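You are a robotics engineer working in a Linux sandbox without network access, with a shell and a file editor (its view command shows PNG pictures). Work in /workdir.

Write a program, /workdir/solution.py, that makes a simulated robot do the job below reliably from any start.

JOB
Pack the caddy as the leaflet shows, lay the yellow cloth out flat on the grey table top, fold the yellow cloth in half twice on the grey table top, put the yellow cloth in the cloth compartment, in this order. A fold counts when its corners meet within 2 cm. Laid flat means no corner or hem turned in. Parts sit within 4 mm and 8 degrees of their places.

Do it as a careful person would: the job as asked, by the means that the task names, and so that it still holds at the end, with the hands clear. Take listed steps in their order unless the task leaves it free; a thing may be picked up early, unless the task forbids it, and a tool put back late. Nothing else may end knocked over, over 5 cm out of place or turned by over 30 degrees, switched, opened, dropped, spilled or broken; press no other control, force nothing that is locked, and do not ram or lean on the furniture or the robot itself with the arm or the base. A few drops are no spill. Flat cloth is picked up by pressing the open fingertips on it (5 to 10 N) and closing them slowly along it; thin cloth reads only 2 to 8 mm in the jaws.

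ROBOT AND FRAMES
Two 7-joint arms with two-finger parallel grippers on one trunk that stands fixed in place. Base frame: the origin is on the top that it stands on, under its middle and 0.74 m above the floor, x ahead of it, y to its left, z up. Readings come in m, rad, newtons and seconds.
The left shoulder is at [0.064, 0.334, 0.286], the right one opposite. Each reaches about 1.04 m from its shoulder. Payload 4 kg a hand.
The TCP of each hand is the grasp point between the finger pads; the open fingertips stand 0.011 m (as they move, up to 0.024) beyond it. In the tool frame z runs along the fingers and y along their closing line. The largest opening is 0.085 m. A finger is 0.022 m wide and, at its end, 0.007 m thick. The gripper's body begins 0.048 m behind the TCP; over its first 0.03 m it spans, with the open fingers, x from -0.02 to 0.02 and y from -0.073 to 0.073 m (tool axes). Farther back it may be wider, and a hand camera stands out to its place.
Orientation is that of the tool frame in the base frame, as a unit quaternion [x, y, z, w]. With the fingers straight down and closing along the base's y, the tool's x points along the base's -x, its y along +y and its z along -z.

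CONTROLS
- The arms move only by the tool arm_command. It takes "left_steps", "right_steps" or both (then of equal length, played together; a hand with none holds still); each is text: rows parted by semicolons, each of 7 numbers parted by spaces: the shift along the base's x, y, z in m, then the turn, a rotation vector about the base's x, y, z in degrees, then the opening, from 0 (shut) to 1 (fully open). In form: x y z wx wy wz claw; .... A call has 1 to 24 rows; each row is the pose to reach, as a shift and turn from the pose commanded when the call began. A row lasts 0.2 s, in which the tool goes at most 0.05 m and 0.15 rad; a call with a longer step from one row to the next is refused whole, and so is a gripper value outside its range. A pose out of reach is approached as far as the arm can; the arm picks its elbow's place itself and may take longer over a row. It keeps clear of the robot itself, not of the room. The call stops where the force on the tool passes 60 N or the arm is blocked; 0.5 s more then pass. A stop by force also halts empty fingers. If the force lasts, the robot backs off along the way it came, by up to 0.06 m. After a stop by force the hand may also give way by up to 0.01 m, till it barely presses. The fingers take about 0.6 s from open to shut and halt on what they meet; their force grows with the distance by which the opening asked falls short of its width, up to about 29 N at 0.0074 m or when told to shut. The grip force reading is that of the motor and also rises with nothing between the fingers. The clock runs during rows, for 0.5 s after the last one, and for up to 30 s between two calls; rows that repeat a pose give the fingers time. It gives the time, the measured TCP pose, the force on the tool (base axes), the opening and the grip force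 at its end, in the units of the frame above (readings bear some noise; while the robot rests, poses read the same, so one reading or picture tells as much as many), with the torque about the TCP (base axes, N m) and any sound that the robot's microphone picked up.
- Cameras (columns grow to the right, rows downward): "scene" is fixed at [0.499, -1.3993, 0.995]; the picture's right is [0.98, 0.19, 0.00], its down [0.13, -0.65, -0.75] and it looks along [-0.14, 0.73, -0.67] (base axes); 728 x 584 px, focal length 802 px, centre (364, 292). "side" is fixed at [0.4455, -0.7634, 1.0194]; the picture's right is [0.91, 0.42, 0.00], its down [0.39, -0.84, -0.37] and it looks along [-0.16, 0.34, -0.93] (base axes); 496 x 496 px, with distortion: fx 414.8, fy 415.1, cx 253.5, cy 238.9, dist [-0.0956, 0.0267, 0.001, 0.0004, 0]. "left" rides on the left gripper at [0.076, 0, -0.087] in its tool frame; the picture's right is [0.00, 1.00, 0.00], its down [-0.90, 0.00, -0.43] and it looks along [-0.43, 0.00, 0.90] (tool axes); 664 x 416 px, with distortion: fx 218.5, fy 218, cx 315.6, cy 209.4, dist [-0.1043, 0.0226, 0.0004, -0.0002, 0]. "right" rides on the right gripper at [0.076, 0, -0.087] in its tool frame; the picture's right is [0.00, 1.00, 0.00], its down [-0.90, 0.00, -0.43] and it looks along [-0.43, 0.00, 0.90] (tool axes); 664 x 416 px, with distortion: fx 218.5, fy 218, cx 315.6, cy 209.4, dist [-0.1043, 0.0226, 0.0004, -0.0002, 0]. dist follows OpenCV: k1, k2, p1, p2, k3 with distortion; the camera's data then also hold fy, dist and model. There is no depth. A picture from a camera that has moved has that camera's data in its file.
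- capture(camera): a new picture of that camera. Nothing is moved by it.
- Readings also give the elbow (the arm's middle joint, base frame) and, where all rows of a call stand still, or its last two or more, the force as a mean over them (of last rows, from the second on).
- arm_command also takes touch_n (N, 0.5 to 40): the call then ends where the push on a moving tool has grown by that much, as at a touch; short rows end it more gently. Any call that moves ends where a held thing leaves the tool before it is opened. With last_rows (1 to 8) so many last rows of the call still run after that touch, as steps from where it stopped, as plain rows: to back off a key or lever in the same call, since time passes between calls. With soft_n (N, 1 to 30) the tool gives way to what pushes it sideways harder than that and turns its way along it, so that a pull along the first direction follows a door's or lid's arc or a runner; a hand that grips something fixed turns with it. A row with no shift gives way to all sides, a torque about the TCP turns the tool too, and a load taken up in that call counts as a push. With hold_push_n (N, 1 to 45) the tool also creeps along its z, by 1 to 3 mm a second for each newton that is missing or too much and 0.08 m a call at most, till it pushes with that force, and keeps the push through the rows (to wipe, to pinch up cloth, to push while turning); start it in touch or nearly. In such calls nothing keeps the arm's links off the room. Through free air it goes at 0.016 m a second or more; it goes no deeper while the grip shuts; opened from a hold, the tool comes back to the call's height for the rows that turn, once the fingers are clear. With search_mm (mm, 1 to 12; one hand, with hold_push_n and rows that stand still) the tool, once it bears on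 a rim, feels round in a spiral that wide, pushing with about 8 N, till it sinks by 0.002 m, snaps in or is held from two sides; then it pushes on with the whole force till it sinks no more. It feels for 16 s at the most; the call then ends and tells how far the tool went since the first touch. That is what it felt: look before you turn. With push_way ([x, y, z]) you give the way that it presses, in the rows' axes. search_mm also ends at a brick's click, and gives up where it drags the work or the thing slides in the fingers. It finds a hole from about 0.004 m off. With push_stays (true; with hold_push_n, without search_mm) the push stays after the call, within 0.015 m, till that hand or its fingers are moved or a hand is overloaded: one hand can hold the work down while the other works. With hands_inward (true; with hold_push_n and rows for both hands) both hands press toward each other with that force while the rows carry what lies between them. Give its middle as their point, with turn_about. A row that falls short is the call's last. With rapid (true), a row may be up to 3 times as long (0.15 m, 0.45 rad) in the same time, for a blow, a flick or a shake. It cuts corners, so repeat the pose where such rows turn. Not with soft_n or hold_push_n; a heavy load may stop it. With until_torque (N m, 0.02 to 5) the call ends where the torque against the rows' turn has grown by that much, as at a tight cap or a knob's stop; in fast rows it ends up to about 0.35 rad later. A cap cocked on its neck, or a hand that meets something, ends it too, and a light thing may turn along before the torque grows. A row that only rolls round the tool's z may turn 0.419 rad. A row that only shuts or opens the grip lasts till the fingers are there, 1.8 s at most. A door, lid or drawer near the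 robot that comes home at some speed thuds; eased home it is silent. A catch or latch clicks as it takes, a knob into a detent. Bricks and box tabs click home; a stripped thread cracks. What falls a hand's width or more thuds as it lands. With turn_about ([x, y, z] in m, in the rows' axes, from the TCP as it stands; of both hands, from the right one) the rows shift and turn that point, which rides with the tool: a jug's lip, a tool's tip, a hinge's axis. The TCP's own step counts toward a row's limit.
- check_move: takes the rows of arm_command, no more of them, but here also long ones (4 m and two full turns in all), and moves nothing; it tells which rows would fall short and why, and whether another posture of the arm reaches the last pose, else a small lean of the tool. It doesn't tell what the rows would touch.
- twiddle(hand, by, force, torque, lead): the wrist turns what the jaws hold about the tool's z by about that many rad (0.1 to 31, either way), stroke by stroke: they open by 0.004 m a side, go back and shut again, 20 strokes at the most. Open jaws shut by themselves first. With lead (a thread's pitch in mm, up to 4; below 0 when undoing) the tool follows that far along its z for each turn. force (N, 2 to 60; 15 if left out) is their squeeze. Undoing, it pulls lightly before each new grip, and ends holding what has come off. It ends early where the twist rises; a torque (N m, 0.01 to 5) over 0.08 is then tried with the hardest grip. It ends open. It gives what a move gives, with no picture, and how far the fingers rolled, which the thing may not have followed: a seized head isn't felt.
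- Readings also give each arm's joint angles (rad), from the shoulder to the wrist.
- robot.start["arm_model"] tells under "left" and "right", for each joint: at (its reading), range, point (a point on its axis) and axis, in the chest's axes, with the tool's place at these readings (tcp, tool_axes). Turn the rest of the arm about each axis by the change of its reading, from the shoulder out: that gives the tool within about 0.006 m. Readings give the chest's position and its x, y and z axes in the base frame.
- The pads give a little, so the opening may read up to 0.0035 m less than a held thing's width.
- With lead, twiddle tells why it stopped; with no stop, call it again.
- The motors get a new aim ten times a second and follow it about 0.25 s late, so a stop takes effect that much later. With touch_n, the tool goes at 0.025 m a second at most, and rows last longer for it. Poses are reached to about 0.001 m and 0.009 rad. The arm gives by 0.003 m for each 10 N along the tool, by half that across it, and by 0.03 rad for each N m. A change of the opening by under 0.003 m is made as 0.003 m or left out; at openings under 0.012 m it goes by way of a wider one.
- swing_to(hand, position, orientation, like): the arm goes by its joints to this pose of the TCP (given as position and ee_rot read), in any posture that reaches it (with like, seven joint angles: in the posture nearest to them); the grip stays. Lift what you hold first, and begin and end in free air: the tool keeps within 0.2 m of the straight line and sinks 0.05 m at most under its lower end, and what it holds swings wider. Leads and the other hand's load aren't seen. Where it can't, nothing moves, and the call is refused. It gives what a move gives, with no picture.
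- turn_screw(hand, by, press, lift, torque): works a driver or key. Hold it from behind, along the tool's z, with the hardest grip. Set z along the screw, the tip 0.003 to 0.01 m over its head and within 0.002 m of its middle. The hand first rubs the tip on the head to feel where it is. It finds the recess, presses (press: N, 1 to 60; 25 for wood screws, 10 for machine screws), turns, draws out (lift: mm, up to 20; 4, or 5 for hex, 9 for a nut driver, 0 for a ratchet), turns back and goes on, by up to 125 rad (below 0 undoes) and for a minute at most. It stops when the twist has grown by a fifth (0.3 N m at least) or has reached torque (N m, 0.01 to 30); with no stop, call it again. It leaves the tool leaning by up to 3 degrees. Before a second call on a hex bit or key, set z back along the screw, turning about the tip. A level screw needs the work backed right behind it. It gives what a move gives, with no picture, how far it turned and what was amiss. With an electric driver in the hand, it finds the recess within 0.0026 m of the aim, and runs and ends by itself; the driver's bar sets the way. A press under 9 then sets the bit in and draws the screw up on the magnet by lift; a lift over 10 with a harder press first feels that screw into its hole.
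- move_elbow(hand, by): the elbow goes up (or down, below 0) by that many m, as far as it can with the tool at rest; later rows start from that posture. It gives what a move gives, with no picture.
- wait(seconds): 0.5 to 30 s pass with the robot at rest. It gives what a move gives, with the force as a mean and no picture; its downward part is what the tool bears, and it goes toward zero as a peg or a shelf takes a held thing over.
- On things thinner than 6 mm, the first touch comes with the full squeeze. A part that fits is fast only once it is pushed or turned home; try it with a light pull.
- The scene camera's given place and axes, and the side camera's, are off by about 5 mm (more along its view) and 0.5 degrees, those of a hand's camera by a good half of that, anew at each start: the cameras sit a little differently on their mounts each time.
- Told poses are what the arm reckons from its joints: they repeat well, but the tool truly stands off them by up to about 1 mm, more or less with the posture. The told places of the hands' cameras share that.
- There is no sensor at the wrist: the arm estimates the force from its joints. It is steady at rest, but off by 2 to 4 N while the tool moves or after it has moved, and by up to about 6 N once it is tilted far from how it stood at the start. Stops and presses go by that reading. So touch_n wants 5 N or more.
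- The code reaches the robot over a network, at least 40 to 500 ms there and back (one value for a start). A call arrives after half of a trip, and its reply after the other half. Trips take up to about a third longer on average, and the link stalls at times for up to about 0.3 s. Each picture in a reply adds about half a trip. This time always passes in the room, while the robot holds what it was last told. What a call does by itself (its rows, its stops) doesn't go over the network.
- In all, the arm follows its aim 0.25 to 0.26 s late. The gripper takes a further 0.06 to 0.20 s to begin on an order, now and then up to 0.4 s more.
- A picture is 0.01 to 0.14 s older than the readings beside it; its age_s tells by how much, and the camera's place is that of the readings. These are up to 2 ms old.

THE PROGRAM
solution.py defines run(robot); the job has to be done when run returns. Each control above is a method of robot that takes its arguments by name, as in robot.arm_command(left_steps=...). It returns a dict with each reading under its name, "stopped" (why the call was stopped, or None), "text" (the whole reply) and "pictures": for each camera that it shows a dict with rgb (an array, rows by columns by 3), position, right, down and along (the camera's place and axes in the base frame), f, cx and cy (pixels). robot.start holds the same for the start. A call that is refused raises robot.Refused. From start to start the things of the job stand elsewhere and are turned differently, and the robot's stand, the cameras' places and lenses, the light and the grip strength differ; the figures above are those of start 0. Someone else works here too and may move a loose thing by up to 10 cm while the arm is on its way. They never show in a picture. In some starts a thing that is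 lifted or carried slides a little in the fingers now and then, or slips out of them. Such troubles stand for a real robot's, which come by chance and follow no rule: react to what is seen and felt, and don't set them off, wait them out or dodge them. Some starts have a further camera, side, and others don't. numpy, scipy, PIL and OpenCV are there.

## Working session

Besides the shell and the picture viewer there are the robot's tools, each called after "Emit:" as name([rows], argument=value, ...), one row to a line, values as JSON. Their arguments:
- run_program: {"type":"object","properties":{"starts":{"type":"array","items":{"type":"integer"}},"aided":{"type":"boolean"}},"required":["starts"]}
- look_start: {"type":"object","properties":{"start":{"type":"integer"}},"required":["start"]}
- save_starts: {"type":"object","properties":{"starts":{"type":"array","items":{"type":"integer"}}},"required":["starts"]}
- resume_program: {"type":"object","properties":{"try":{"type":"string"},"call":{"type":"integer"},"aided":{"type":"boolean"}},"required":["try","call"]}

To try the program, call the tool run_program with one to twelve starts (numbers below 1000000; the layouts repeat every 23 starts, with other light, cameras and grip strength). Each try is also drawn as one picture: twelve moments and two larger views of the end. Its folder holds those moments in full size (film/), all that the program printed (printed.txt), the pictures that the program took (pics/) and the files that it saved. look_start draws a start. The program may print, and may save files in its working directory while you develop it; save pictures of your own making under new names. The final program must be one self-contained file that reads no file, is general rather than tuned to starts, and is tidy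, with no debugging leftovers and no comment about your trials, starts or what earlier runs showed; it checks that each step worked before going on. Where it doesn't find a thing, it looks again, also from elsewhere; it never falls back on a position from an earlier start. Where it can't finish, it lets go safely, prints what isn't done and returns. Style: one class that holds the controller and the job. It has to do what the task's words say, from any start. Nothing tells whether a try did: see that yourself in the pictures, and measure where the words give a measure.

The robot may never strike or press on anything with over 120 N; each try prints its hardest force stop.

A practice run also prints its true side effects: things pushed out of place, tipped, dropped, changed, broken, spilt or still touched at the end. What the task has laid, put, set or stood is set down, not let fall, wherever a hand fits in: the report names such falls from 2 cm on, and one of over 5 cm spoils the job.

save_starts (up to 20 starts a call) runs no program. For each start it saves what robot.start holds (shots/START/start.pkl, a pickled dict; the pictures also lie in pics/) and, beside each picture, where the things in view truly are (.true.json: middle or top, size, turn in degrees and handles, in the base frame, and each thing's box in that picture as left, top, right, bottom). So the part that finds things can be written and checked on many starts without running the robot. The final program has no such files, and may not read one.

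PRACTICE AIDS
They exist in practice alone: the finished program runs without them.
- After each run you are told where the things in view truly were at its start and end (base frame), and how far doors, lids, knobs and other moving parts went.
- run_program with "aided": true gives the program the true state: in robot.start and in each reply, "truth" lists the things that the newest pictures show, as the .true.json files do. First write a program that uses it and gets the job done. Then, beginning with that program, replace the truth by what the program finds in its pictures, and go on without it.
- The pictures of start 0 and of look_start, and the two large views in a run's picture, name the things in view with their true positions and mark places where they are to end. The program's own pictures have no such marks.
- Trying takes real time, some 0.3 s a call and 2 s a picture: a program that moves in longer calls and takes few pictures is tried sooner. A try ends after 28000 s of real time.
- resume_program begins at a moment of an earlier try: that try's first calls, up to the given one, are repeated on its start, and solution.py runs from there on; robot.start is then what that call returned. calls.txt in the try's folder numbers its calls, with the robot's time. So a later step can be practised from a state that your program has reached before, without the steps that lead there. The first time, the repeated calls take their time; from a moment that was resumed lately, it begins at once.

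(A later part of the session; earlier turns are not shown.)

```bash
cd /workdir && cat src/d_sight.py src/e_room.py src/f_parts.py
```

```text
    # ---- Cameras ----

    def look(self, camera="right"):
        return self.view_of(self.robot.capture(camera=camera)["pictures"][camera], camera)

    def view_of(self, picture, camera):
        """A picture with its camera's data as arrays."""
        view = {"rgb": np.asarray(picture["rgb"]), "camera": camera, "evidence": {},
                "origin": np.array(picture["position"], float),
                "axes": Rotation.from_matrix(
                    np.array([picture[key] for key in ("right", "down", "along")]).T).as_matrix(),
                "focal": np.array([picture["f"], picture.get("fy", picture["f"])]),
                "centre": np.array([picture["cx"], picture["cy"]]),
                "lens": np.array(picture.get("dist", [0] * 5), float)}
        view["free"] = self.past_fingers(view, camera)
        if camera not in self.grey:
            self.grey[camera] = self.table_grey(view)
        smooth = cv2.GaussianBlur(view["rgb"].astype(np.float32), (0, 0), 0.7)
        view["hsv"] = cv2.cvtColor(smooth / self.grey[camera], cv2.COLOR_RGB2HSV)
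        return view

    def past_fingers(self, view, hand):
        """The pixels of a hand's picture that its own gripper leaves free."""
        half, reach = self.width(hand) / 2, tip_reach(self.width(hand))
        sections = [(0.012, half - 0.001, half + 0.009, reach + 0.001),
                    (0.013, half - 0.001, half + 0.016, reach - 0.04),
                    (0.021, half * 0.6 - 0.008, half * 0.7 + 0.036, -0.045),
                    (0.032, -0.001, 0.075, -0.075)]
        turn = Rotation.from_quat(self.state[hand + "_ee_rot"])
        free = np.ones(view["rgb"].shape[:2], np.uint8)
        for side, pair in itertools.product((1, -1), zip(sections, sections[1:])):
            corners = [(sign * x, side * y, z) for x, *ys, z in pair for y in ys for sign in (1, -1)]
            pixels = self.project(view, self.state[hand + "_position"] + turn.apply(corners))
            cv2.fillConvexPoly(free, cv2.convexHull(pixels.astype(np.int32)), 0)
        free[int(0.83 * len(free)):] = 0
        return cv2.erode(free, np.ones((5, 5), np.uint8)).astype(np.float32)

    def table_grey(self, view):
        """The colour that the grey table has in a picture taken from above it."""
        height, width = view["free"].shape
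        middle = view["rgb"][height // 8:height // 2, width // 5:-width // 5].reshape(-1, 3).astype(np.float32)
        return np.median(middle[np.ptp(middle, axis=1) < 0.25 * middle.max(1)], 0)

    def evidence(self, view, colour):
        """For each pixel, from -1 to 1, how well it shows a colour; 0 where the gripper hides it."""
        if colour not in view["evidence"]:
            hue, saturation, value = cv2.split(view["hsv"])
            if colour == "dark":
                lead = np.minimum((0.6 - value) * 6, (0.4 - saturation) * 10)
            elif colour == "white":     # in its own shade, white is as grey as the table
                lead = np.minimum(np.maximum((value - 1.15) * 5, np.minimum((value - 0.7) * 4, 0) - 0.15),
                                  (0.25 - saturation) * 10)
            elif colour == "foam":
                lead = np.minimum(np.minimum(0.72 - value, value - 0.3), 0.2 - saturation) * 12
            else:
                wanted, tolerance, usual = COLOURS[colour]
                off = (hue - wanted + 180) % 360 - 180
                if wanted < 60:     # glare that fills the red channel turns warm colours yellower
                    off = np.where(view["rgb"][..., 0] > 245, off - np.clip(off, 0, 8), off)
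                off = np.abs(off)
                lead = np.minimum((saturation / usual - 0.5) * 4, (1 - off / tolerance) * 4)
                lead = np.minimum(lead, (value - 0.2) * 10)
            if colour == "glass":               # the lens may mirror a lamp
                lead = np.maximum(lead, np.minimum((value - 1.1) * 4, 0.2))
            if colour in ("green", "teal"):     # close the white lettering on the labels
                lead = cv2.morphologyEx(lead, cv2.MORPH_CLOSE, np.ones((7, 7), np.uint8))
            view["evidence"][colour] = np.clip(lead, -1, 1).astype(np.float32) * view["free"]
        return view["evidence"][colour]

    def eye(self, view):
        """Where a view was taken from, corrected for how the camera sits on its mount."""
        mount = self.mount.get(view["camera"], np.zeros(6))
        return (view["origin"] + view["axes"] @ mount[:3],
                view["axes"] @ Rotation.from_rotvec(mount[3:]).as_matrix())

    def project(self, view, points):
        origin, axes = self.eye(view)
        local = (np.asarray(points, float) - origin) @ axes
        depth = np.maximum(local[..., 2], 1e-6)
        x, y = np.clip(local[..., 0] / depth, -3, 3), np.clip(local[..., 1] / depth, -3, 3)
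        k1, k2, p1, p2, k3 = view["lens"]
        r2 = x * x + y * y
        gain = 1 + r2 * (k1 + r2 * (k2 + r2 * k3))
        bent = np.stack([x * gain + 2 * p1 * x * y + p2 * (r2 + 2 * x * x),
                         y * gain + p1 * (r2 + 2 * y * y) + 2 * p2 * x * y], -1)
        return bent * view["focal"] + view["centre"]

    def cast(self, view, pixels, height):
        """Where the rays through pixels meet a level plane."""
        origin, axes = self.eye(view)
        bent = (np.asarray(pixels, float).reshape(-1, 1, 2) - view["centre"]) / view["focal"]
        flat = cv2.undistortPointsIter(bent, np.eye(3), view["lens"], None, None,
                                       (cv2.TERM_CRITERIA_COUNT, 25, 0))[:, 0]
        rays = np.c_[flat, np.ones(len(flat))] @ axes.T
        return origin[:2] + rays[:, :2] * (height - origin[2]) / np.minimum(rays[:, 2:], -1e-3)

    def sample(self, view, image, points):
        """An image's values where a grid of points falls in it; zero outside."""
        pixels = self.project(view, points).astype(np.float32)
        return cv2.remap(image, pixels[..., 0], pixels[..., 1], cv2.INTER_LINEAR)

    def viewpoint(self, hand, target, height, yaw):
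        """The pose from which a hand's camera has a spot on the table in the clear part of its picture."""
        place = np.asarray(target) + heading(yaw) * (0.076 - 0.14 * (height + 0.087))
        return self.unwound(hand, [*place, height, yaw, 0, 0, OPEN])

    # ---- Leaflet and caddy ----

    def find_leaflet(self, views, near=None):
        """Place the leaflet by the lower and left edges of its face. Tells whether it was seen."""
        along = np.linspace(0.01, 0.4, 14)
        slope = np.linspace(0.01, 0.16, 10)

        def rim(inset):
            spots = np.r_[np.c_[along, np.full(14, inset)], np.c_[np.full(10, inset), slope]]
            rise = np.maximum(spots[:, 1], 0)
            return np.c_[spots[:, 0], spots[:, 1] - rise * (1 - np.sin(LEAFLET_LEAN)),
                         rise * np.cos(LEAFLET_LEAN)]

        spots = np.r_[rim(0.007), rim(-0.007)]
        signs = np.repeat((1, -1), len(spots) // 2) / len(spots)

        def score(frames):
            axes = heading(frames[:, 2]).T[:, None]
            flat = frames[:, None, :2] + spots[:, :1] * axes + spots[:, 1:2] * axes[..., ::-1] * (-1, 1)
            points = np.dstack([flat, np.broadcast_to(spots[:, 2], flat.shape[:2])])
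            return sum(self.sample(view, self.evidence(view, "paper"), points) @ signs for view in views)

        if near is None:
            shifts = np.array(list(itertools.product(np.arange(-0.5, 0.2, 0.008), np.arange(0.06, 0.36, 0.008))))
            corners = placed(np.array([*self.caddy[:2], WALL[0] - np.pi / 2]), shifts)
            frames = [level(corners, WALL[0] - np.pi / 2 + turn) for turn in np.arange(-0.3, 0.31, 0.04)]
            near = np.concatenate(frames)[np.concatenate([score(group) for group in frames]).argmax()]
        frame, value = climb(lambda trial: score(trial[None])[0], near, (0.004, 0.004, 0.02), 2)
        if value > 0.3:
            self.leaflet = frame
        return value > 0.3

    def room_distance(self, points):
        """How far points are from the leaning leaflet and from the wall behind it."""
        edge = heading(self.leaflet[2])
        offset, height = points[..., :2] - self.leaflet[:2], points[..., 2]
        along, back = offset @ edge, offset @ across(edge)
        beyond = np.stack([
            np.maximum(-along, along - LEAFLET_SIZE[0]),
            np.maximum(height * np.sin(LEAFLET_LEAN) - back * np.cos(LEAFLET_LEAN),
                       back - LEAFLET_SIZE[1]),
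            height - LEAFLET_SIZE[2]], -1)
        return np.minimum(from_box(beyond), WALL[1] - points[..., :2] @ heading(WALL[0]))

    def in_caddy(self, points):
        """Points on the table in the caddy's own axes."""
        axis = heading(self.caddy[2])
        return (points - self.caddy[:2]) @ np.c_[axis, across(axis)]

    def seat(self, name, frame=None):
        """Where a part's foot is once it is packed."""
        return level(placed(self.caddy if frame is None else frame, PARTS[name].hole[:2]), CADDY_FLOOR)

    def parts_over_caddy(self, held, frame=None):
        return [*held, *((name, self.seat(name, frame), UP) for name in self.packed)]

    def match_caddy(self, view, held, middle, reach, yaws, cell):
        """The caddy's frame that best fits the blue and the foam in a picture, and the share that fits."""
        half = int(0.21 / cell)
        span = np.arange(-half - int(reach / cell), half + int(reach / cell) + 1) * cell
        grid = np.dstack(np.meshgrid(span, span, indexing="ij"))
        shown = 1 - self.covered(view, self.parts_over_caddy(held))
        *maps, visible = (self.sample(view, image * shown, level(grid + middle, FOAM_TOP)) for image in (
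            self.evidence(view, "blue"), self.evidence(view, "foam"), view["free"]))
        window = grid[len(span) // 2 - half:len(span) // 2 + half + 1,
                      len(span) // 2 - half:len(span) // 2 + half + 1]
        best = (-np.inf, None)
        for yaw in yaws:
            local = window @ np.c_[heading(yaw), across(heading(yaw))]
            beyond = (np.abs(local) - CADDY_SIZE[:2] / 2).max(-1)
            foam = (beyond < -0.004) & (local[..., 0] > FOAM_FROM)
            holes = np.any([np.linalg.norm(local - part.hole[:2], axis=-1) < part.hole[2]
                            for part in PARTS.values()], 0)
            ring = (beyond > 0) & (beyond < 0.02)
            patterns = [1.0 * ((beyond < 0) & ~foam) - ring - (foam & ~holes),
                        1.0 * (foam & ~holes) - 0.5 * (foam & holes)]
            weight = np.abs(patterns).sum(0)
            blue, grey, seen = (cv2.matchTemplate(image, pattern.astype(np.float32), cv2.TM_CCORR)
                                for image, pattern in zip((*maps, visible), (*patterns, weight)))
            fit = (blue + grey) / (seen + 0.1 * weight.sum())
            if fit.max() > best[0]:
                shift = (np.array(np.unravel_index(fit.argmax(), fit.shape)) - len(fit) // 2) * cell
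                best = fit.max(), np.array([*(middle + shift), yaw])
        return best[1], best[0]

    def find_caddy(self, view, held=()):
        """The caddy's frame to a few mm, or None: first where it stood, then all over the picture."""
        frame, share = self.caddy, 0
        if frame is not None:
            frame, share = self.match_caddy(view, held, frame[:2], 0.012, frame[2] + np.arange(-2, 3) * 0.02, 0.002)
        if share < 0.55:
            middle = self.cast(view, view["centre"], 0)[0] if self.caddy is None else self.caddy[:2]
            rough, _ = self.match_caddy(view, held, middle, 0.3, np.radians(np.arange(0, 360, 5)), 0.006)
            frame, share = self.match_caddy(view, held, rough[:2], 0.012, rough[2] + np.arange(-3, 4) * 0.02, 0.002)
        return frame if share > 0.4 else None

    def hole_rims(self, view, frame, reach, hidden):
        """Pixels on the rims of the empty holes, with each one's hole."""
        image = cv2.GaussianBlur(np.log(view["rgb"].astype(np.float32) + 12), (0, 0), 0.7)
        offsets = np.arange(-reach, reach, 0.0002)
        found = []
        for name, part in PARTS.items():
            if name in self.packed:
                continue
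            rays = circle(36)[:, None] * (part.hole[2] + offsets)[:, None]
            points = level(placed(frame, part.hole[:2] + rays), FOAM_TOP)
            slopes = np.linalg.norm(
                ndimage.gaussian_filter1d(self.sample(view, image, points), 2, 1, order=1), axis=2)
            seen = self.sample(view, view["free"] * (1 - hidden), points).min(1) > 0.99
            for ray, slope in zip(points[seen], slopes[seen]):
                before, here, after = slope[:-2], slope[1:-1], slope[2:]
                peaks = np.flatnonzero((here > before) & (here >= after) & (here > 0.45 * slope.max()))
                if len(peaks):
                    k = peaks[-1]
                    share = 0.5 * (before[k] - after[k]) / (before[k] - 2 * here[k] + after[k])
                    found.append([*self.project(view, ray[k + 1] + share * (ray[1] - ray[0])), *part.hole])
        return np.reshape(found, (-1, 5))

    def rim_errors(self, view, frame, rims):
        spots = self.cast(view, rims[:, :2], FOAM_TOP)
        return np.linalg.norm(spots - placed(frame, rims[:, 2:4]), axis=1) - rims[:, 4]

    def gauge_caddy(self, view, held=(), tolerance=0.0006):
        """The caddy's frame from the rims of its empty holes, and those rims; None if they don't show."""
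        frame = rough = self.find_caddy(view, held)
        if frame is None:
            return None, None
        hidden = self.covered(view, self.parts_over_caddy(held, frame))
        for reach in (0.004, 0.0014 + tolerance):
            rims = self.hole_rims(view, frame, reach, hidden)
            if len(rims) < 14:
                return None, None
            frame = optimize.least_squares(
                lambda trial: np.r_[self.rim_errors(view, trial, rims), (trial - rough) * (0.05, 0.05, 0.02)],
                frame, loss="soft_l1", f_scale=tolerance / 2, x_scale=(1, 1, 10)).x
        sharp = np.abs(self.rim_errors(view, frame, rims)) < tolerance
        return (frame, rims[sharp]) if sharp.mean() > 0.6 else (None, None)

    def calibrate(self, views):
        """Find how the right camera sits on its mount from views of the holes from several sides."""
        def errors(values):
            self.mount["right"] = values[3:]
            return np.concatenate([self.rim_errors(view, values[:3], rims) for view, rims in sightings]
                                  + [values[3:] * np.repeat((0.7, 0.45), 3)])

        for tolerance in (0.004, 0.0012, 0.0006):
            sightings = [(view, self.gauge_caddy(view, tolerance=tolerance)[1]) for view in views]
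            sightings = [(view, rims) for view, rims in sightings if rims is not None]
            if len(sightings) < 3:
                return False
            values = optimize.least_squares(errors, np.r_[self.caddy, self.mount["right"]], x_scale="jac").x
            self.caddy, spread = values[:3], np.median(np.abs(errors(values)))
        return spread < 0.0004

    # ---- Seeing the parts ----

    def outlines(self, view, name, foot, axis):
        """The outlines of a part's pieces in a picture with their colours, the farthest first."""
        side = unit(np.cross(axis, (0.6, 0.64, 0.48)))
        ring = circle(20) @ np.array([side, np.cross(axis, side)])
        pieces = PARTS[name].pieces
        ends = np.array([[foot + axis * z + ring * radius for z, radius in ((z0, r0), (z1, r1))]
                         for z0, z1, r0, r1, _ in pieces])
        pixels = self.project(view, ends).reshape(len(pieces), -1, 2).astype(np.float32)
        eye = (self.eye(view)[0] - foot) @ axis
        order = np.argsort([-abs((z0 + z1) / 2 - eye) for z0, z1, *_ in pieces])
        return [(cv2.convexHull(pixels[k])[:, 0], pieces[k][4]) for k in order]

    def covered(self, view, things):
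        """The pixels that parts, given by name, foot and axis, cover, with a margin."""
        mask = np.zeros(view["free"].shape, np.uint8)
        for thing in things:
            for outline, _ in self.outlines(view, *thing):
                cv2.fillConvexPoly(mask, outline.round().astype(np.int32), 1)
        return cv2.dilate(mask, np.ones((9, 9), np.uint8))

    def clues(self, view, name, others):
        """The evidence for each of a part's colours, less what other parts and the caddy account for."""
        shown = 1 - self.covered(view, others)
        colours = {piece[4] for piece in PARTS[name].pieces} - {None, None if name in self.fallen else "white"}
        clues = {colour: self.evidence(view, colour) * shown for colour in sorted(colours)}
        if "blue" in clues:
            caddy, foam = self.caddy_pixels(view) > 0, self.caddy_pixels(view, FOAM_FROM)
            value = view["hsv"][..., 2]
            usual = np.median(np.r_[value[caddy & (foam == 0) & (clues["blue"] > 0.5)], 0.9])
            brighter = np.clip((value / usual - 1.14 + 0.25 * foam) * 8, -0.2, 1)
            clues["blue"] = np.where(caddy, np.minimum(clues["blue"], brighter), clues["blue"])
        if "dark" in clues:
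            blacker = np.clip((0.34 - view["hsv"][..., 2]) * 8, 0, 0.4)
            clues["dark"] = np.where(self.caddy_pixels(view, FOAM_FROM),
                                     np.minimum(clues["dark"], blacker), clues["dark"])
        return clues

    def part_scorer(self, view, clues, name, around):
        """A function that tells how well the part, at a foot and axis near a point, explains a picture.

        It gives the sum of the evidence for the part's colours under it, and the area that shows them.
        """
        middle = self.project(view, around)
        half = int(view["focal"][0] * 0.08 / max((around - view["origin"]) @ view["axes"][:, 2], 0.1)) + 6
        zoom = max(1, min(4, 130 // half))
        corner = middle.round() - half
        shift = np.array([[1, 0, corner[0] + 0.5 / zoom - 0.5], [0, 1, corner[1] + 0.5 / zoom - 0.5]])
        shift[:, :2] /= zoom
        size = (2 * half * zoom,) * 2
        maps = [cv2.warpAffine(image, shift, size, flags=cv2.INTER_LINEAR | cv2.WARP_INVERSE_MAP)
                for image in clues.values()]
        codes = {colour: code for code, colour in enumerate(clues, 1)}

        def score(foot, axis):
            drawn = np.zeros(size, np.uint8)
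            for outline, colour in self.outlines(view, name, foot, axis):
                cv2.fillConvexPoly(drawn, ((outline - shift[:, 2]) * zoom * 16).astype(np.int32),
                                   codes.get(colour, 0), shift=4)
            sums = np.zeros(2)
            for code, image in enumerate(maps, 1):
                mask = cv2.compare(drawn, code, cv2.CMP_EQ)
                sums += np.array([cv2.mean(image, mask)[0], 1]) * cv2.countNonZero(mask)
            return sums / zoom ** 2

        return score

    def fit_part(self, score, name, foot, axis, ways, pivots=()):
        """Shift a part along given ways and swing it about given pivots till it scores best."""
        half = PARTS[name].height / 2

        def stance(values):
            turn = values[len(ways):] @ np.reshape(pivots, (-1, 3)) * 40
            swung = Rotation.from_rotvec(turn).apply(axis)
            return foot + (axis - swung) * half + values[:len(ways)] @ ways, swung

        count = len(ways) + len(pivots)
        values, total = climb(lambda trial: score(*stance(trial))[0], np.zeros(count), [0.004] * count, 6)
        return Sighting(*stance(values), total, total / max(score(*stance(values))[1], 1))

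    def refit_part(self, view, name, foot, axis, ways, pivots=(), others=()):
        """Fit a part to a picture near where it is thought to be."""
        score = self.part_scorer(view, self.clues(view, name, others), name, foot + axis * PARTS[name].height / 2)
        return self.fit_part(score, name, foot, axis, ways, pivots)

    def caddy_pixels(self, view, start=-1.0):
        """The pixels that the caddy covers, from some way along it on."""
        corners = np.array([(1, 1), (1, -1), (-1, -1), (-1, 1)]) * (CADDY_SIZE[:2] / 2 + 0.003)
        corners[:, 0] = np.maximum(corners[:, 0], start - 0.006)
        rim = np.linspace(corners, np.roll(corners, -1, 0), 9, axis=1).reshape(-1, 2)
        mask = np.zeros(view["free"].shape, np.uint8)
        for height in (0, CADDY_SIZE[2] / 2, CADDY_SIZE[2]):
            cv2.fillPoly(mask, [self.project(view, level(placed(self.caddy, rim), height)).astype(np.int32)], 1)
        return mask

    def support(self, place):
        """The height of what is under a spot: table, compartment or foam."""
        local = self.in_caddy(place)
        if (np.abs(local) > CADDY_SIZE[:2] / 2).any():
            return 0.0
        return FOAM_TOP if local[0] > FOAM_FROM else CADDY_FLOOR

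    def on_table(self, place):
        """Whether a spot is on the table in front of the leaflet, clear of the robot and in its reach."""
        reach = np.linalg.norm(place - self.shoulder["right"][:2])
        return (self.room_distance(level(place, 0.01)) > 0 and place @ heading(WALL[0]) > TABLE_FRONT - 0.03
                and 0.07 < reach < 0.85 and np.linalg.norm(place) > 0.09)

    def patches(self, view, clue, name, height):
        """The area and middle of each patch of a colour that could belong to a part at some height."""
        mask = cv2.morphologyEx((clue > 0.3).astype(np.uint8), cv2.MORPH_CLOSE, np.ones((3, 3), np.uint8))
        _, _, stats, middles = cv2.connectedComponentsWithStats(mask)
        for area, middle in zip(stats[1:, cv2.CC_STAT_AREA], middles[1:]):
            place = self.cast(view, middle, height)[0]
            pixel = (level(place, height) - view["origin"]) @ view["axes"][:, 2] / view["focal"][0]
            if 0.08 < area * (pixel / PARTS[name].radius) ** 2 < 20 and self.on_table(place):
                yield area, middle

    def find_standing(self, view, name, near=None):
        """Where a picture shows a part standing on the table, or None."""
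        part = PARTS[name]
        colour = next(piece[4] for piece in part.pieces if piece[4] not in (None, "white"))
        rise = np.mean([piece[:2] for piece in part.pieces if piece[4] == colour])
        clues = self.clues(view, name, self.parts_over_caddy(()))
        clue = clues[colour] * (1 - self.caddy_pixels(view)) if colour in ("blue", "dark") else clues[colour]
        found = []
        for area, middle in self.patches(view, clue, name, rise):
            place = self.cast(view, middle, rise)[0]
            if near is not None and np.linalg.norm(place - near[:2]) > 0.16:
                continue
            away = unit(place - view["origin"][:2]) * part.radius
            score = self.part_scorer(view, clues, name, level(place, rise))
            foot = max((level(place + share * away, 0) for share in (0, 0.4, 0.8)), key=lambda spot: score(spot, UP)[0])
            fit = self.fit_part(score, name, foot, UP, LEVEL_WAYS)
            if fit.share > 0.45 and fit.total > 0.35 * area:
                found.append(fit)
        return max(found, key=lambda fit: fit.share, default=None)

    def other_parts(self, name):
        return self.parts_over_caddy((other, *stance) for other, stance in self.parts.items() if other != name)

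    def find_fallen(self, views, name, near):
        """How a part lies, leans or stands near a spot, by pictures from several sides; or None."""
        part = PARTS[name]
        clues = [self.clues(view, name, self.other_parts(name)) for view in views]
        axes = np.r_[[UP, -UP], level(circle(12), 0), level(circle(8) * 0.6, 0.8), level(circle(6) * 0.6, -0.8)]
        heights = np.abs(axes[:, 2]) * part.height / 2 + np.hypot(axes[:, 0], axes[:, 1]) * part.radius
        trials = []
        for view, own in zip(views, clues):
            for colour, clue in own.items():
                rise = np.mean([piece[:2] for piece in part.pieces if piece[4] == colour])
                for _, middle in self.patches(view, clue, name, FOAM_TOP):
                    place = self.cast(view, middle, FOAM_TOP)[0]
                    if np.linalg.norm(place - near[:2]) > 0.2:
                        continue
                    point = level(place, FOAM_TOP)
                    scores = [self.part_scorer(other, maps, name, point) for other, maps in zip(views, clues)
                              if other is view or self.sample(other, other["free"], point[None, None]) > 0.5]

                    def score(foot, axis, scores=scores):
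                        return sum(one(foot, axis) for one in scores)

                    for axis, height in zip(axes, self.support(place) + heights + axes[:, 2] * (rise - part.height / 2)):
                        foot = level(self.cast(view, middle, height)[0], height) - axis * rise
                        trials.append((score(foot, axis)[0], score, foot, axis))
        trials.sort(key=lambda trial: -trial[0])
        fits = [self.fit_part(score, name, foot, axis, np.eye(3), np.linalg.svd(axis[None])[2][1:])
                for _, score, foot, axis in trials[:8]]
        return max((fit for fit in fits if fit.share > 0.2 and 0 < fit.foot[2] + fit.axis[2] * part.height / 2 < 0.1),
                   key=lambda fit: fit.total, default=None)

    def note_parts(self, view):
        """Bring the places of the loose parts up to date. Gives the names of those that were seen."""
        seen = []
        for name in PARTS:
            stance = self.parts.get(name)
            if name in self.packed or name == self.held or name in self.fallen and stance is None:
                continue
            if name in self.fallen:
                sighting = self.refit_part(view, name, *stance, LEVEL_WAYS, [UP], self.other_parts(name))
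            else:
                sighting = self.find_standing(view, name, stance and stance[0])
            if sighting and sighting.share > 0.15:
                self.parts[name] = sighting[:2]
                seen.append(name)
        return seen
```

```bash
cd /workdir && cat src/f_pack.py
```

```text
    # ---- Looking round ----

    def lookouts(self):
        """Pictures of the table from one place after another."""
        table = np.array([0, 0, WALL[0] - np.pi / 2])
        for along, toward, facing in LOOKOUTS:
            pose = self.viewpoint("right", placed(table, (along, toward)), LOOK_HEIGHT, table[2] + np.radians(facing))
            if self.travel({"right": pose}):
                yield self.look()

    def views_round(self, spot, height):
        """Pictures of a spot from one side after another."""
        for turn in (225, 135, 45, 315, 180, 90):
            poses = [self.viewpoint("right", spot, height + lift, np.radians(turn)) for lift in (0, 0.03, 0.06, 0.1)]
            pose = next((pose for pose in poses if self.margin({"right": pose[None]}) > 0.02), None)
            if pose is not None and self.travel({"right": pose}):
                yield self.look()

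    def survey(self):
        """Find the caddy, the leaflet and the parts, and learn how the right camera sits."""
        self.rise(HANDS, LOOK_HEIGHT)
        self.travel({hand: self.home(hand) for hand in HANDS})
        views = []
        for view in self.lookouts():
            views.append(view)
            if self.caddy is None:
                self.caddy = self.find_caddy(view)
            if self.caddy is not None and len(views) > 1 and self.find_leaflet(views):
                break
        else:
            raise Unfinished("the caddy and the leaflet were not found")
        for view in views[::-1]:
            self.note_parts(view)
        self.cloth = np.concatenate([self.cloth_spots(view) for view in views])
        close = []
        for view in self.views_round(placed(self.caddy, (0.095, 0)), 0.14):
            close.append(view)
            if len(close) >= 4 and self.calibrate(close):
                return
        if not self.calibrate(close):
            raise Unfinished("the caddy's holes could not be made out")

    def cloth_spots(self, view):
        """Spots on the table that a picture shows the cloth on."""
        mask = cv2.erode((self.evidence(view, "yellow") > 0.5).astype(np.uint8), np.ones((5, 5), np.uint8))
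        pixels = np.argwhere(mask[::4, ::4])[:, ::-1] * 4
        return self.cast(view, pixels, 0.005) if len(pixels) else np.zeros((0, 2))

    def follow_caddy(self, view):
        frame = self.find_caddy(view)
        if frame is not None and np.linalg.norm(frame[:2] - self.caddy[:2]) > 0.008:
            self.caddy = frame

    def search_fallen(self, name, spot):
        """Look round a spot for a part that has fallen. Tells whether it was found."""
        for _ in range(3):
            views = list(itertools.islice(self.views_round(spot, 0.17), 3))
            if len(views) < 2:
                return False
            self.follow_caddy(views[-1])
            sighting = self.find_fallen(views, name, spot)
            if sighting is None:
                return False
            self.parts[name] = sighting[:2]
            if np.linalg.norm(sighting.foot[:2] - spot) < 0.09:
                break
            spot = sighting.foot[:2]
        foot, axis = self.parts[name]
        if abs(axis[2]) > 0.975:
            plumb = UP * np.sign(axis[2])
            self.parts[name] = foot + (axis - plumb) * PARTS[name].height / 2, plumb
        self.fallen[name] = foot[:2]
        return True

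    def search_part(self, name):
        """Look for a part where it was, then all over the table. Tells whether it was found."""
        pose = self.pose("right")
        pose[[2, 6]] = max(pose[2], 0.2), OPEN
        self.move({"right": pose})
        if name not in self.fallen:
            for view in itertools.chain([self.look()], self.lookouts()):
                self.follow_caddy(view)
                if name in self.note_parts(view):
                    return True
            self.fallen[name] = pose[:2]
        spots = [self.fallen[name] + 0.2 * way for way in np.r_[[(0, 0)], circle(6)]]
        return any(self.search_fallen(name, spot) for spot in spots if self.on_table(spot))

    # ---- Packing ----

    def grip_pose(self, name, stance, yaw, pitch, opening):
        """The pose in which the right hand takes hold of a part with a given foot and axis."""
        part = PARTS[name]
        foot, axis = stance
        lying = abs(axis[2]) < 0.5
        depth = min(part.radius - 0.003, 0.012) if lying else 0.004
        along = part.tips + 0.004 if axis[2] > -0.5 else min(part.height - part.tips, 0.012)
        point = foot + axis * along - depth * (UP + level(heading(yaw), 0) * np.tan(pitch))
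        if lying:
            point[:2] += heading(yaw) * np.sin(pitch) * np.tan(abs(pitch)) * FINGER_WIDTH / 2
        pose = tip_pose(point, yaw, heading(yaw) * pitch, part.width)
        pose[6] = opening
        return self.unwound("right", pose)

    def best_pose(self, poses, skip, needed=-0.008):
        """Of poses for the right hand the one with the most room, also on the way down to it, or None."""
        slack = np.min([self.slack("right", raised(poses, lift), skip) for lift in (0, 0.05, 0.11)], 0)
        worth = (np.minimum(slack, 0.012) + 0.1 * np.minimum(slack, 0.04)
                 - 0.012 * np.linalg.norm(poses[:, 4:6], axis=1)
                 - 0.0004 * np.abs(poses[:, 3] - self.pose("right")[3]))
        return poses[worth.argmax()] if slack[worth.argmax()] > needed else None

    def plan_grip(self, name, stance, to_right=False, blind=()):
        """A pose to take a part in, or None. To right a fallen part, the hand leans toward its top."""
        axis = stance[1]
        tilt = np.arccos(np.clip(axis[2], -1, 1))
        pitches = np.linspace(-0.9, 0.9, 19)
        if to_right:
            pitches = pitches[np.abs(tilt - pitches - np.pi / 2 * (tilt > 1.85)) < 0.93]
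        elif tilt < 0.9:
            pitches = pitches[np.abs(pitches) < 0.65]
        ways = [(angle_of(axis) + turn, np.cos(turn) * pitch) for turn in (0, np.pi) for pitch in pitches]
        if np.sin(tilt) < 0.2:
            ways = [(yaw + turn, pitch) for yaw, pitch in ways for turn in np.radians(np.arange(0, 180, 10))]
            ways = [way for way in ways if all(np.cos(way[0] - yaw) < 0.9 for yaw in blind)]
        opening = 2 * PARTS[name].radius + (0.012 if name in self.fallen else 0.02)
        poses = np.array([self.grip_pose(name, stance, *way, opening) for way in ways])
        return self.best_pose(poses, [name], 0.002 if to_right else -0.016 if name in self.fallen else -0.008)

    def approach(self, name):
        """Bring the open fingers round a part, following it if it is moved. Gives the pose, or None."""
        part = PARTS[name]
        blind = []
        for _ in range(5):
            if name not in self.parts and not self.search_part(name):
                return None
            foot, axis = self.parts[name]
            grip = self.plan_grip(name, (foot, axis), to_right=True) if axis[2] < 0.97 else None
            if grip is None:
                grip = self.plan_grip(name, (foot, axis), blind=blind)
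            if grip is None:
                del self.parts[name]
                return None
            above = raised(grip, max(0.05, part.height - part.tips + 0.012 + part.radius * np.hypot(*grip[4:6])))
            self.rise(["right"], 0.15)
            if not (self.travel({"right": raised(above, max(0.15 - above[2], 0))}) and self.move({"right": above})):
                return None
            for lift, limit in ((above[2] - grip[2], 0.008), (0, 0.005)):
                if lift or name not in self.fallen:
                    if name not in self.note_parts(self.look()):
                        blind.append(grip[3])
                        del self.parts[name]
                        break
                if np.linalg.norm(self.parts[name][0] - foot) > limit:
                    break
                swing = np.cross(axis, self.parts[name][1])[2]
                foot, axis = self.parts[name]
                grip = self.grip_pose(name, (foot, axis), grip[3] + swing, grip[4:6] @ heading(grip[3]), grip[6])
                if lift == 0:
                    return grip if self.move({"right": grip}) else None
                self.move({"right": raised(grip, lift)})
                if not self.move({"right": grip}, 0.005, touch_n=10):
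                    if name in self.fallen and self.pose("right")[2] - grip[2] < 0.008:
                        return raised(self.pose("right"), 0.002)
                    del self.parts[name]
                    break
            self.move({"right": raised(self.pose("right"), above[2] - grip[2])}, 0.02)
        return None

    def in_hand(self, hold):
        """Where a held part's foot and axis now are; a hold has them in the tool's axes."""
        pose = self.pose("right")
        return pose[:3] + attitude(pose).apply(hold[0]), attitude(pose).apply(hold[1])

    def holds(self):
        return self.width("right") > 0.015

    def take(self, name):
        """Pick a part up and lift it over the others. Gives the hold, or None."""
        pose = self.approach(name)
        if pose is None:
            return None
        pose[6] = 0
        self.move({"right": pose})
        if not PARTS[name].width - 0.011 < self.width("right") < 2 * PARTS[name].radius + 0.004:
            self.release(name, 0.02)
            del self.parts[name]
            return None
        pose = self.pose("right")
        foot, axis = self.parts.pop(name)
        hold = attitude(pose).inv().apply([foot - pose[:3], axis]) * (1, 0, 1)
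        self.held = name
        if self.move({"right": [raised(pose, 0.02), raised(pose, 0.115 - min(foot[2], foot[2] + axis[2] * PARTS[name].height))]}, 0.02) and self.holds():
            return hold
        return self.lose()

    def lose(self):
        """Note that the held part has left the fingers."""
        if self.holds():
            raise Unfinished(f"the arm was stopped with the {self.held} in its fingers")
        self.fallen[self.held] = self.pose("right")[:2]
        self.held = None
        self.state = self.robot.wait(seconds=1)

    def release(self, name, gap=0.008):
        pose = self.pose("right")
        pose[6] = min(max(self.width("right"), PARTS[name].width) + gap, OPEN)
        self.held = None
        self.move({"right": pose})
        self.move({"right": raised(pose, 0.1)}, 0.025)

    def placing_poses(self, hold, foot, axis=UP):
        """Poses that give the held part a foot and an axis, with the fingers just open."""
        yaws = np.radians(np.arange(0, 360, 10)) if abs(axis[2]) > 0.5 else angle_of(axis) + np.array([0, np.pi])
        pitches = np.arctan2(hold[1][0], -hold[1][2]) + np.arctan2(axis[:2] @ heading(yaws), axis[2])
        pitches = (pitches + np.pi) % (2 * np.pi) - np.pi
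        poses = np.array([[0, 0, 0, yaw, *heading(yaw) * pitch, PARTS[self.held].width + 0.008]
                          for yaw, pitch in zip(yaws, pitches)])
        poses[:, :3] = foot - attitude(poses).apply(hold[0])
        return np.array([self.unwound("right", pose) for pose in poses])[np.abs(pitches) < 1]

    def slid(self, view, hold):
        """The hold as it is after the part may have slid down in the fingers."""
        foot, axis = self.in_hand(hold)
        fit = self.refit_part(view, self.held, foot - axis * 0.003, axis, axis[None])
        drop = (foot - fit.foot) @ axis
        return hold - np.outer((np.clip(drop, 0, 0.025) * (fit.share > 0.4), 0), hold[1])

    def set_on_table(self, hold):
        """Stand the held part on a free spot, or else lay it so that it can be stood up next."""
        name, here = self.held, self.pose("right")[:2]
        spots = [here + step * way for step in np.arange(0, 0.3, 0.04) for way in circle(12)]
        spots = [spot for spot in [*spots, placed(self.caddy, BAY_MIDDLE)] if self.distance(level(spot, 0.01)) > 0.06
                 and np.linalg.norm(self.cloth - spot, axis=1).min(initial=1) > 0.07
                 and 0.27 < np.linalg.norm(spot - self.shoulder["right"][:2]) < 0.66
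                 and spot @ heading(WALL[0]) > TABLE_FRONT + 0.08]
        stances = [(level(spot, self.support(spot)), UP) for spot in spots]
        stances += [(level(spot, self.support(spot) + PARTS[name].radius) - axis * PARTS[name].height / 2, axis)
                    for spot in spots for axis in level(circle(8), 0)]
        stances += [(level(spot, self.support(spot) + PARTS[name].height), -UP) for spot in spots]
        for foot, axis in stances:
            poses = self.placing_poses(hold, foot, axis)
            pose = self.best_pose(poses, [], 0.004) if len(poses) else None
            if pose is None or axis[2] < 0.5 and self.plan_grip(name, (foot, axis), to_right=True) is None:
                continue
            pose[6] = 0
            if not (self.travel({"right": raised(pose, 0.13)}) and self.move({"right": raised(pose, 0.03)}, 0.025)):
                return self.lose()
            self.move({"right": raised(pose, -0.012)}, 0.003, touch_n=6)
            self.parts[name] = foot, axis
            self.fallen[name] = foot[:2]
            if axis[2] > 0.5 and not self.support(foot[:2]):
                del self.fallen[name]
            return self.release(name, 0.016)
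        raise Unfinished(f"there is no free spot for the {name}")

    def insert(self, hold):
        """Carry the held part to its hole and seat it. Tells whether it went in."""
        name = self.held
        for _ in range(3):
            pose = self.best_pose(self.placing_poses(hold, self.seat(name)), ["caddy"])
            if pose is None:
                return False
            pose[6] = 0
            behind = raised(pose, 0.11)
            behind[:2] -= heading(pose[3]) * 0.04
            if not (self.travel({"right": behind}) and self.holds()):
                return False
            view = self.look()
            hold = self.slid(view, hold)
            before = self.seat(name)
            held = [(name, *self.in_hand(hold))]
            frame = self.gauge_caddy(view, held)[0]
            if frame is None:
                frame = self.find_caddy(view, held)
                if frame is None or np.linalg.norm(self.seat(name, frame) - before) < 0.004:
                    frame = self.caddy
            self.caddy = frame
            if np.linalg.norm(self.seat(name) - before) > 0.012:
                continue
            pose[:3] = self.seat(name) - attitude(pose).apply(hold[0])
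            if not (self.move({"right": [raised(pose, 0.105), raised(pose, 0.035)]}, 0.025) and self.holds()):
                return False
            self.move({"right": raised(pose, -0.006)}, 0.003, touch_n=6)
            if self.pose("right")[2] - pose[2] > 0.011:
                self.play({"right": [self.pose("right")] * 2}, hold_push_n=9, search_mm=4, push_way=[0, 0, -1])
            if self.pose("right")[2] - pose[2] < 0.011:
                return self.holds()
            self.move({"right": raised(self.pose("right"), 0.09)}, 0.02)
        return False

    def seated(self, name, view):
        """Whether a picture shows a part down in its hole."""
        others = [thing for thing in self.parts_over_caddy(()) if thing[0] != name
                  and np.linalg.norm(thing[1] - view["origin"]) < np.linalg.norm(self.seat(name) - view["origin"])]
        fit = self.refit_part(view, name, self.seat(name), UP, LEVEL_WAYS, others=others)
        return fit.share > 0.3 and np.linalg.norm(fit.foot - self.seat(name)) < 0.006

    def pack_part(self, name):
        for _ in range(8):
            hold = self.take(name)
            if hold is None:
                continue
            if self.in_hand(hold)[1][2] > 0.99 and self.insert(hold):
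                self.release(name)
                self.packed.append(name)
                view = self.look()
                frame = self.gauge_caddy(view)[0]
                self.caddy = self.caddy if frame is None else frame
                if self.seated(name, view):
                    return
                self.packed.remove(name)
                self.fallen[name] = self.seat(name)[:2]
            elif self.holds():
                self.set_on_table(hold)
            else:
                self.lose()
        raise Unfinished(f"the {name} could not be packed")
```

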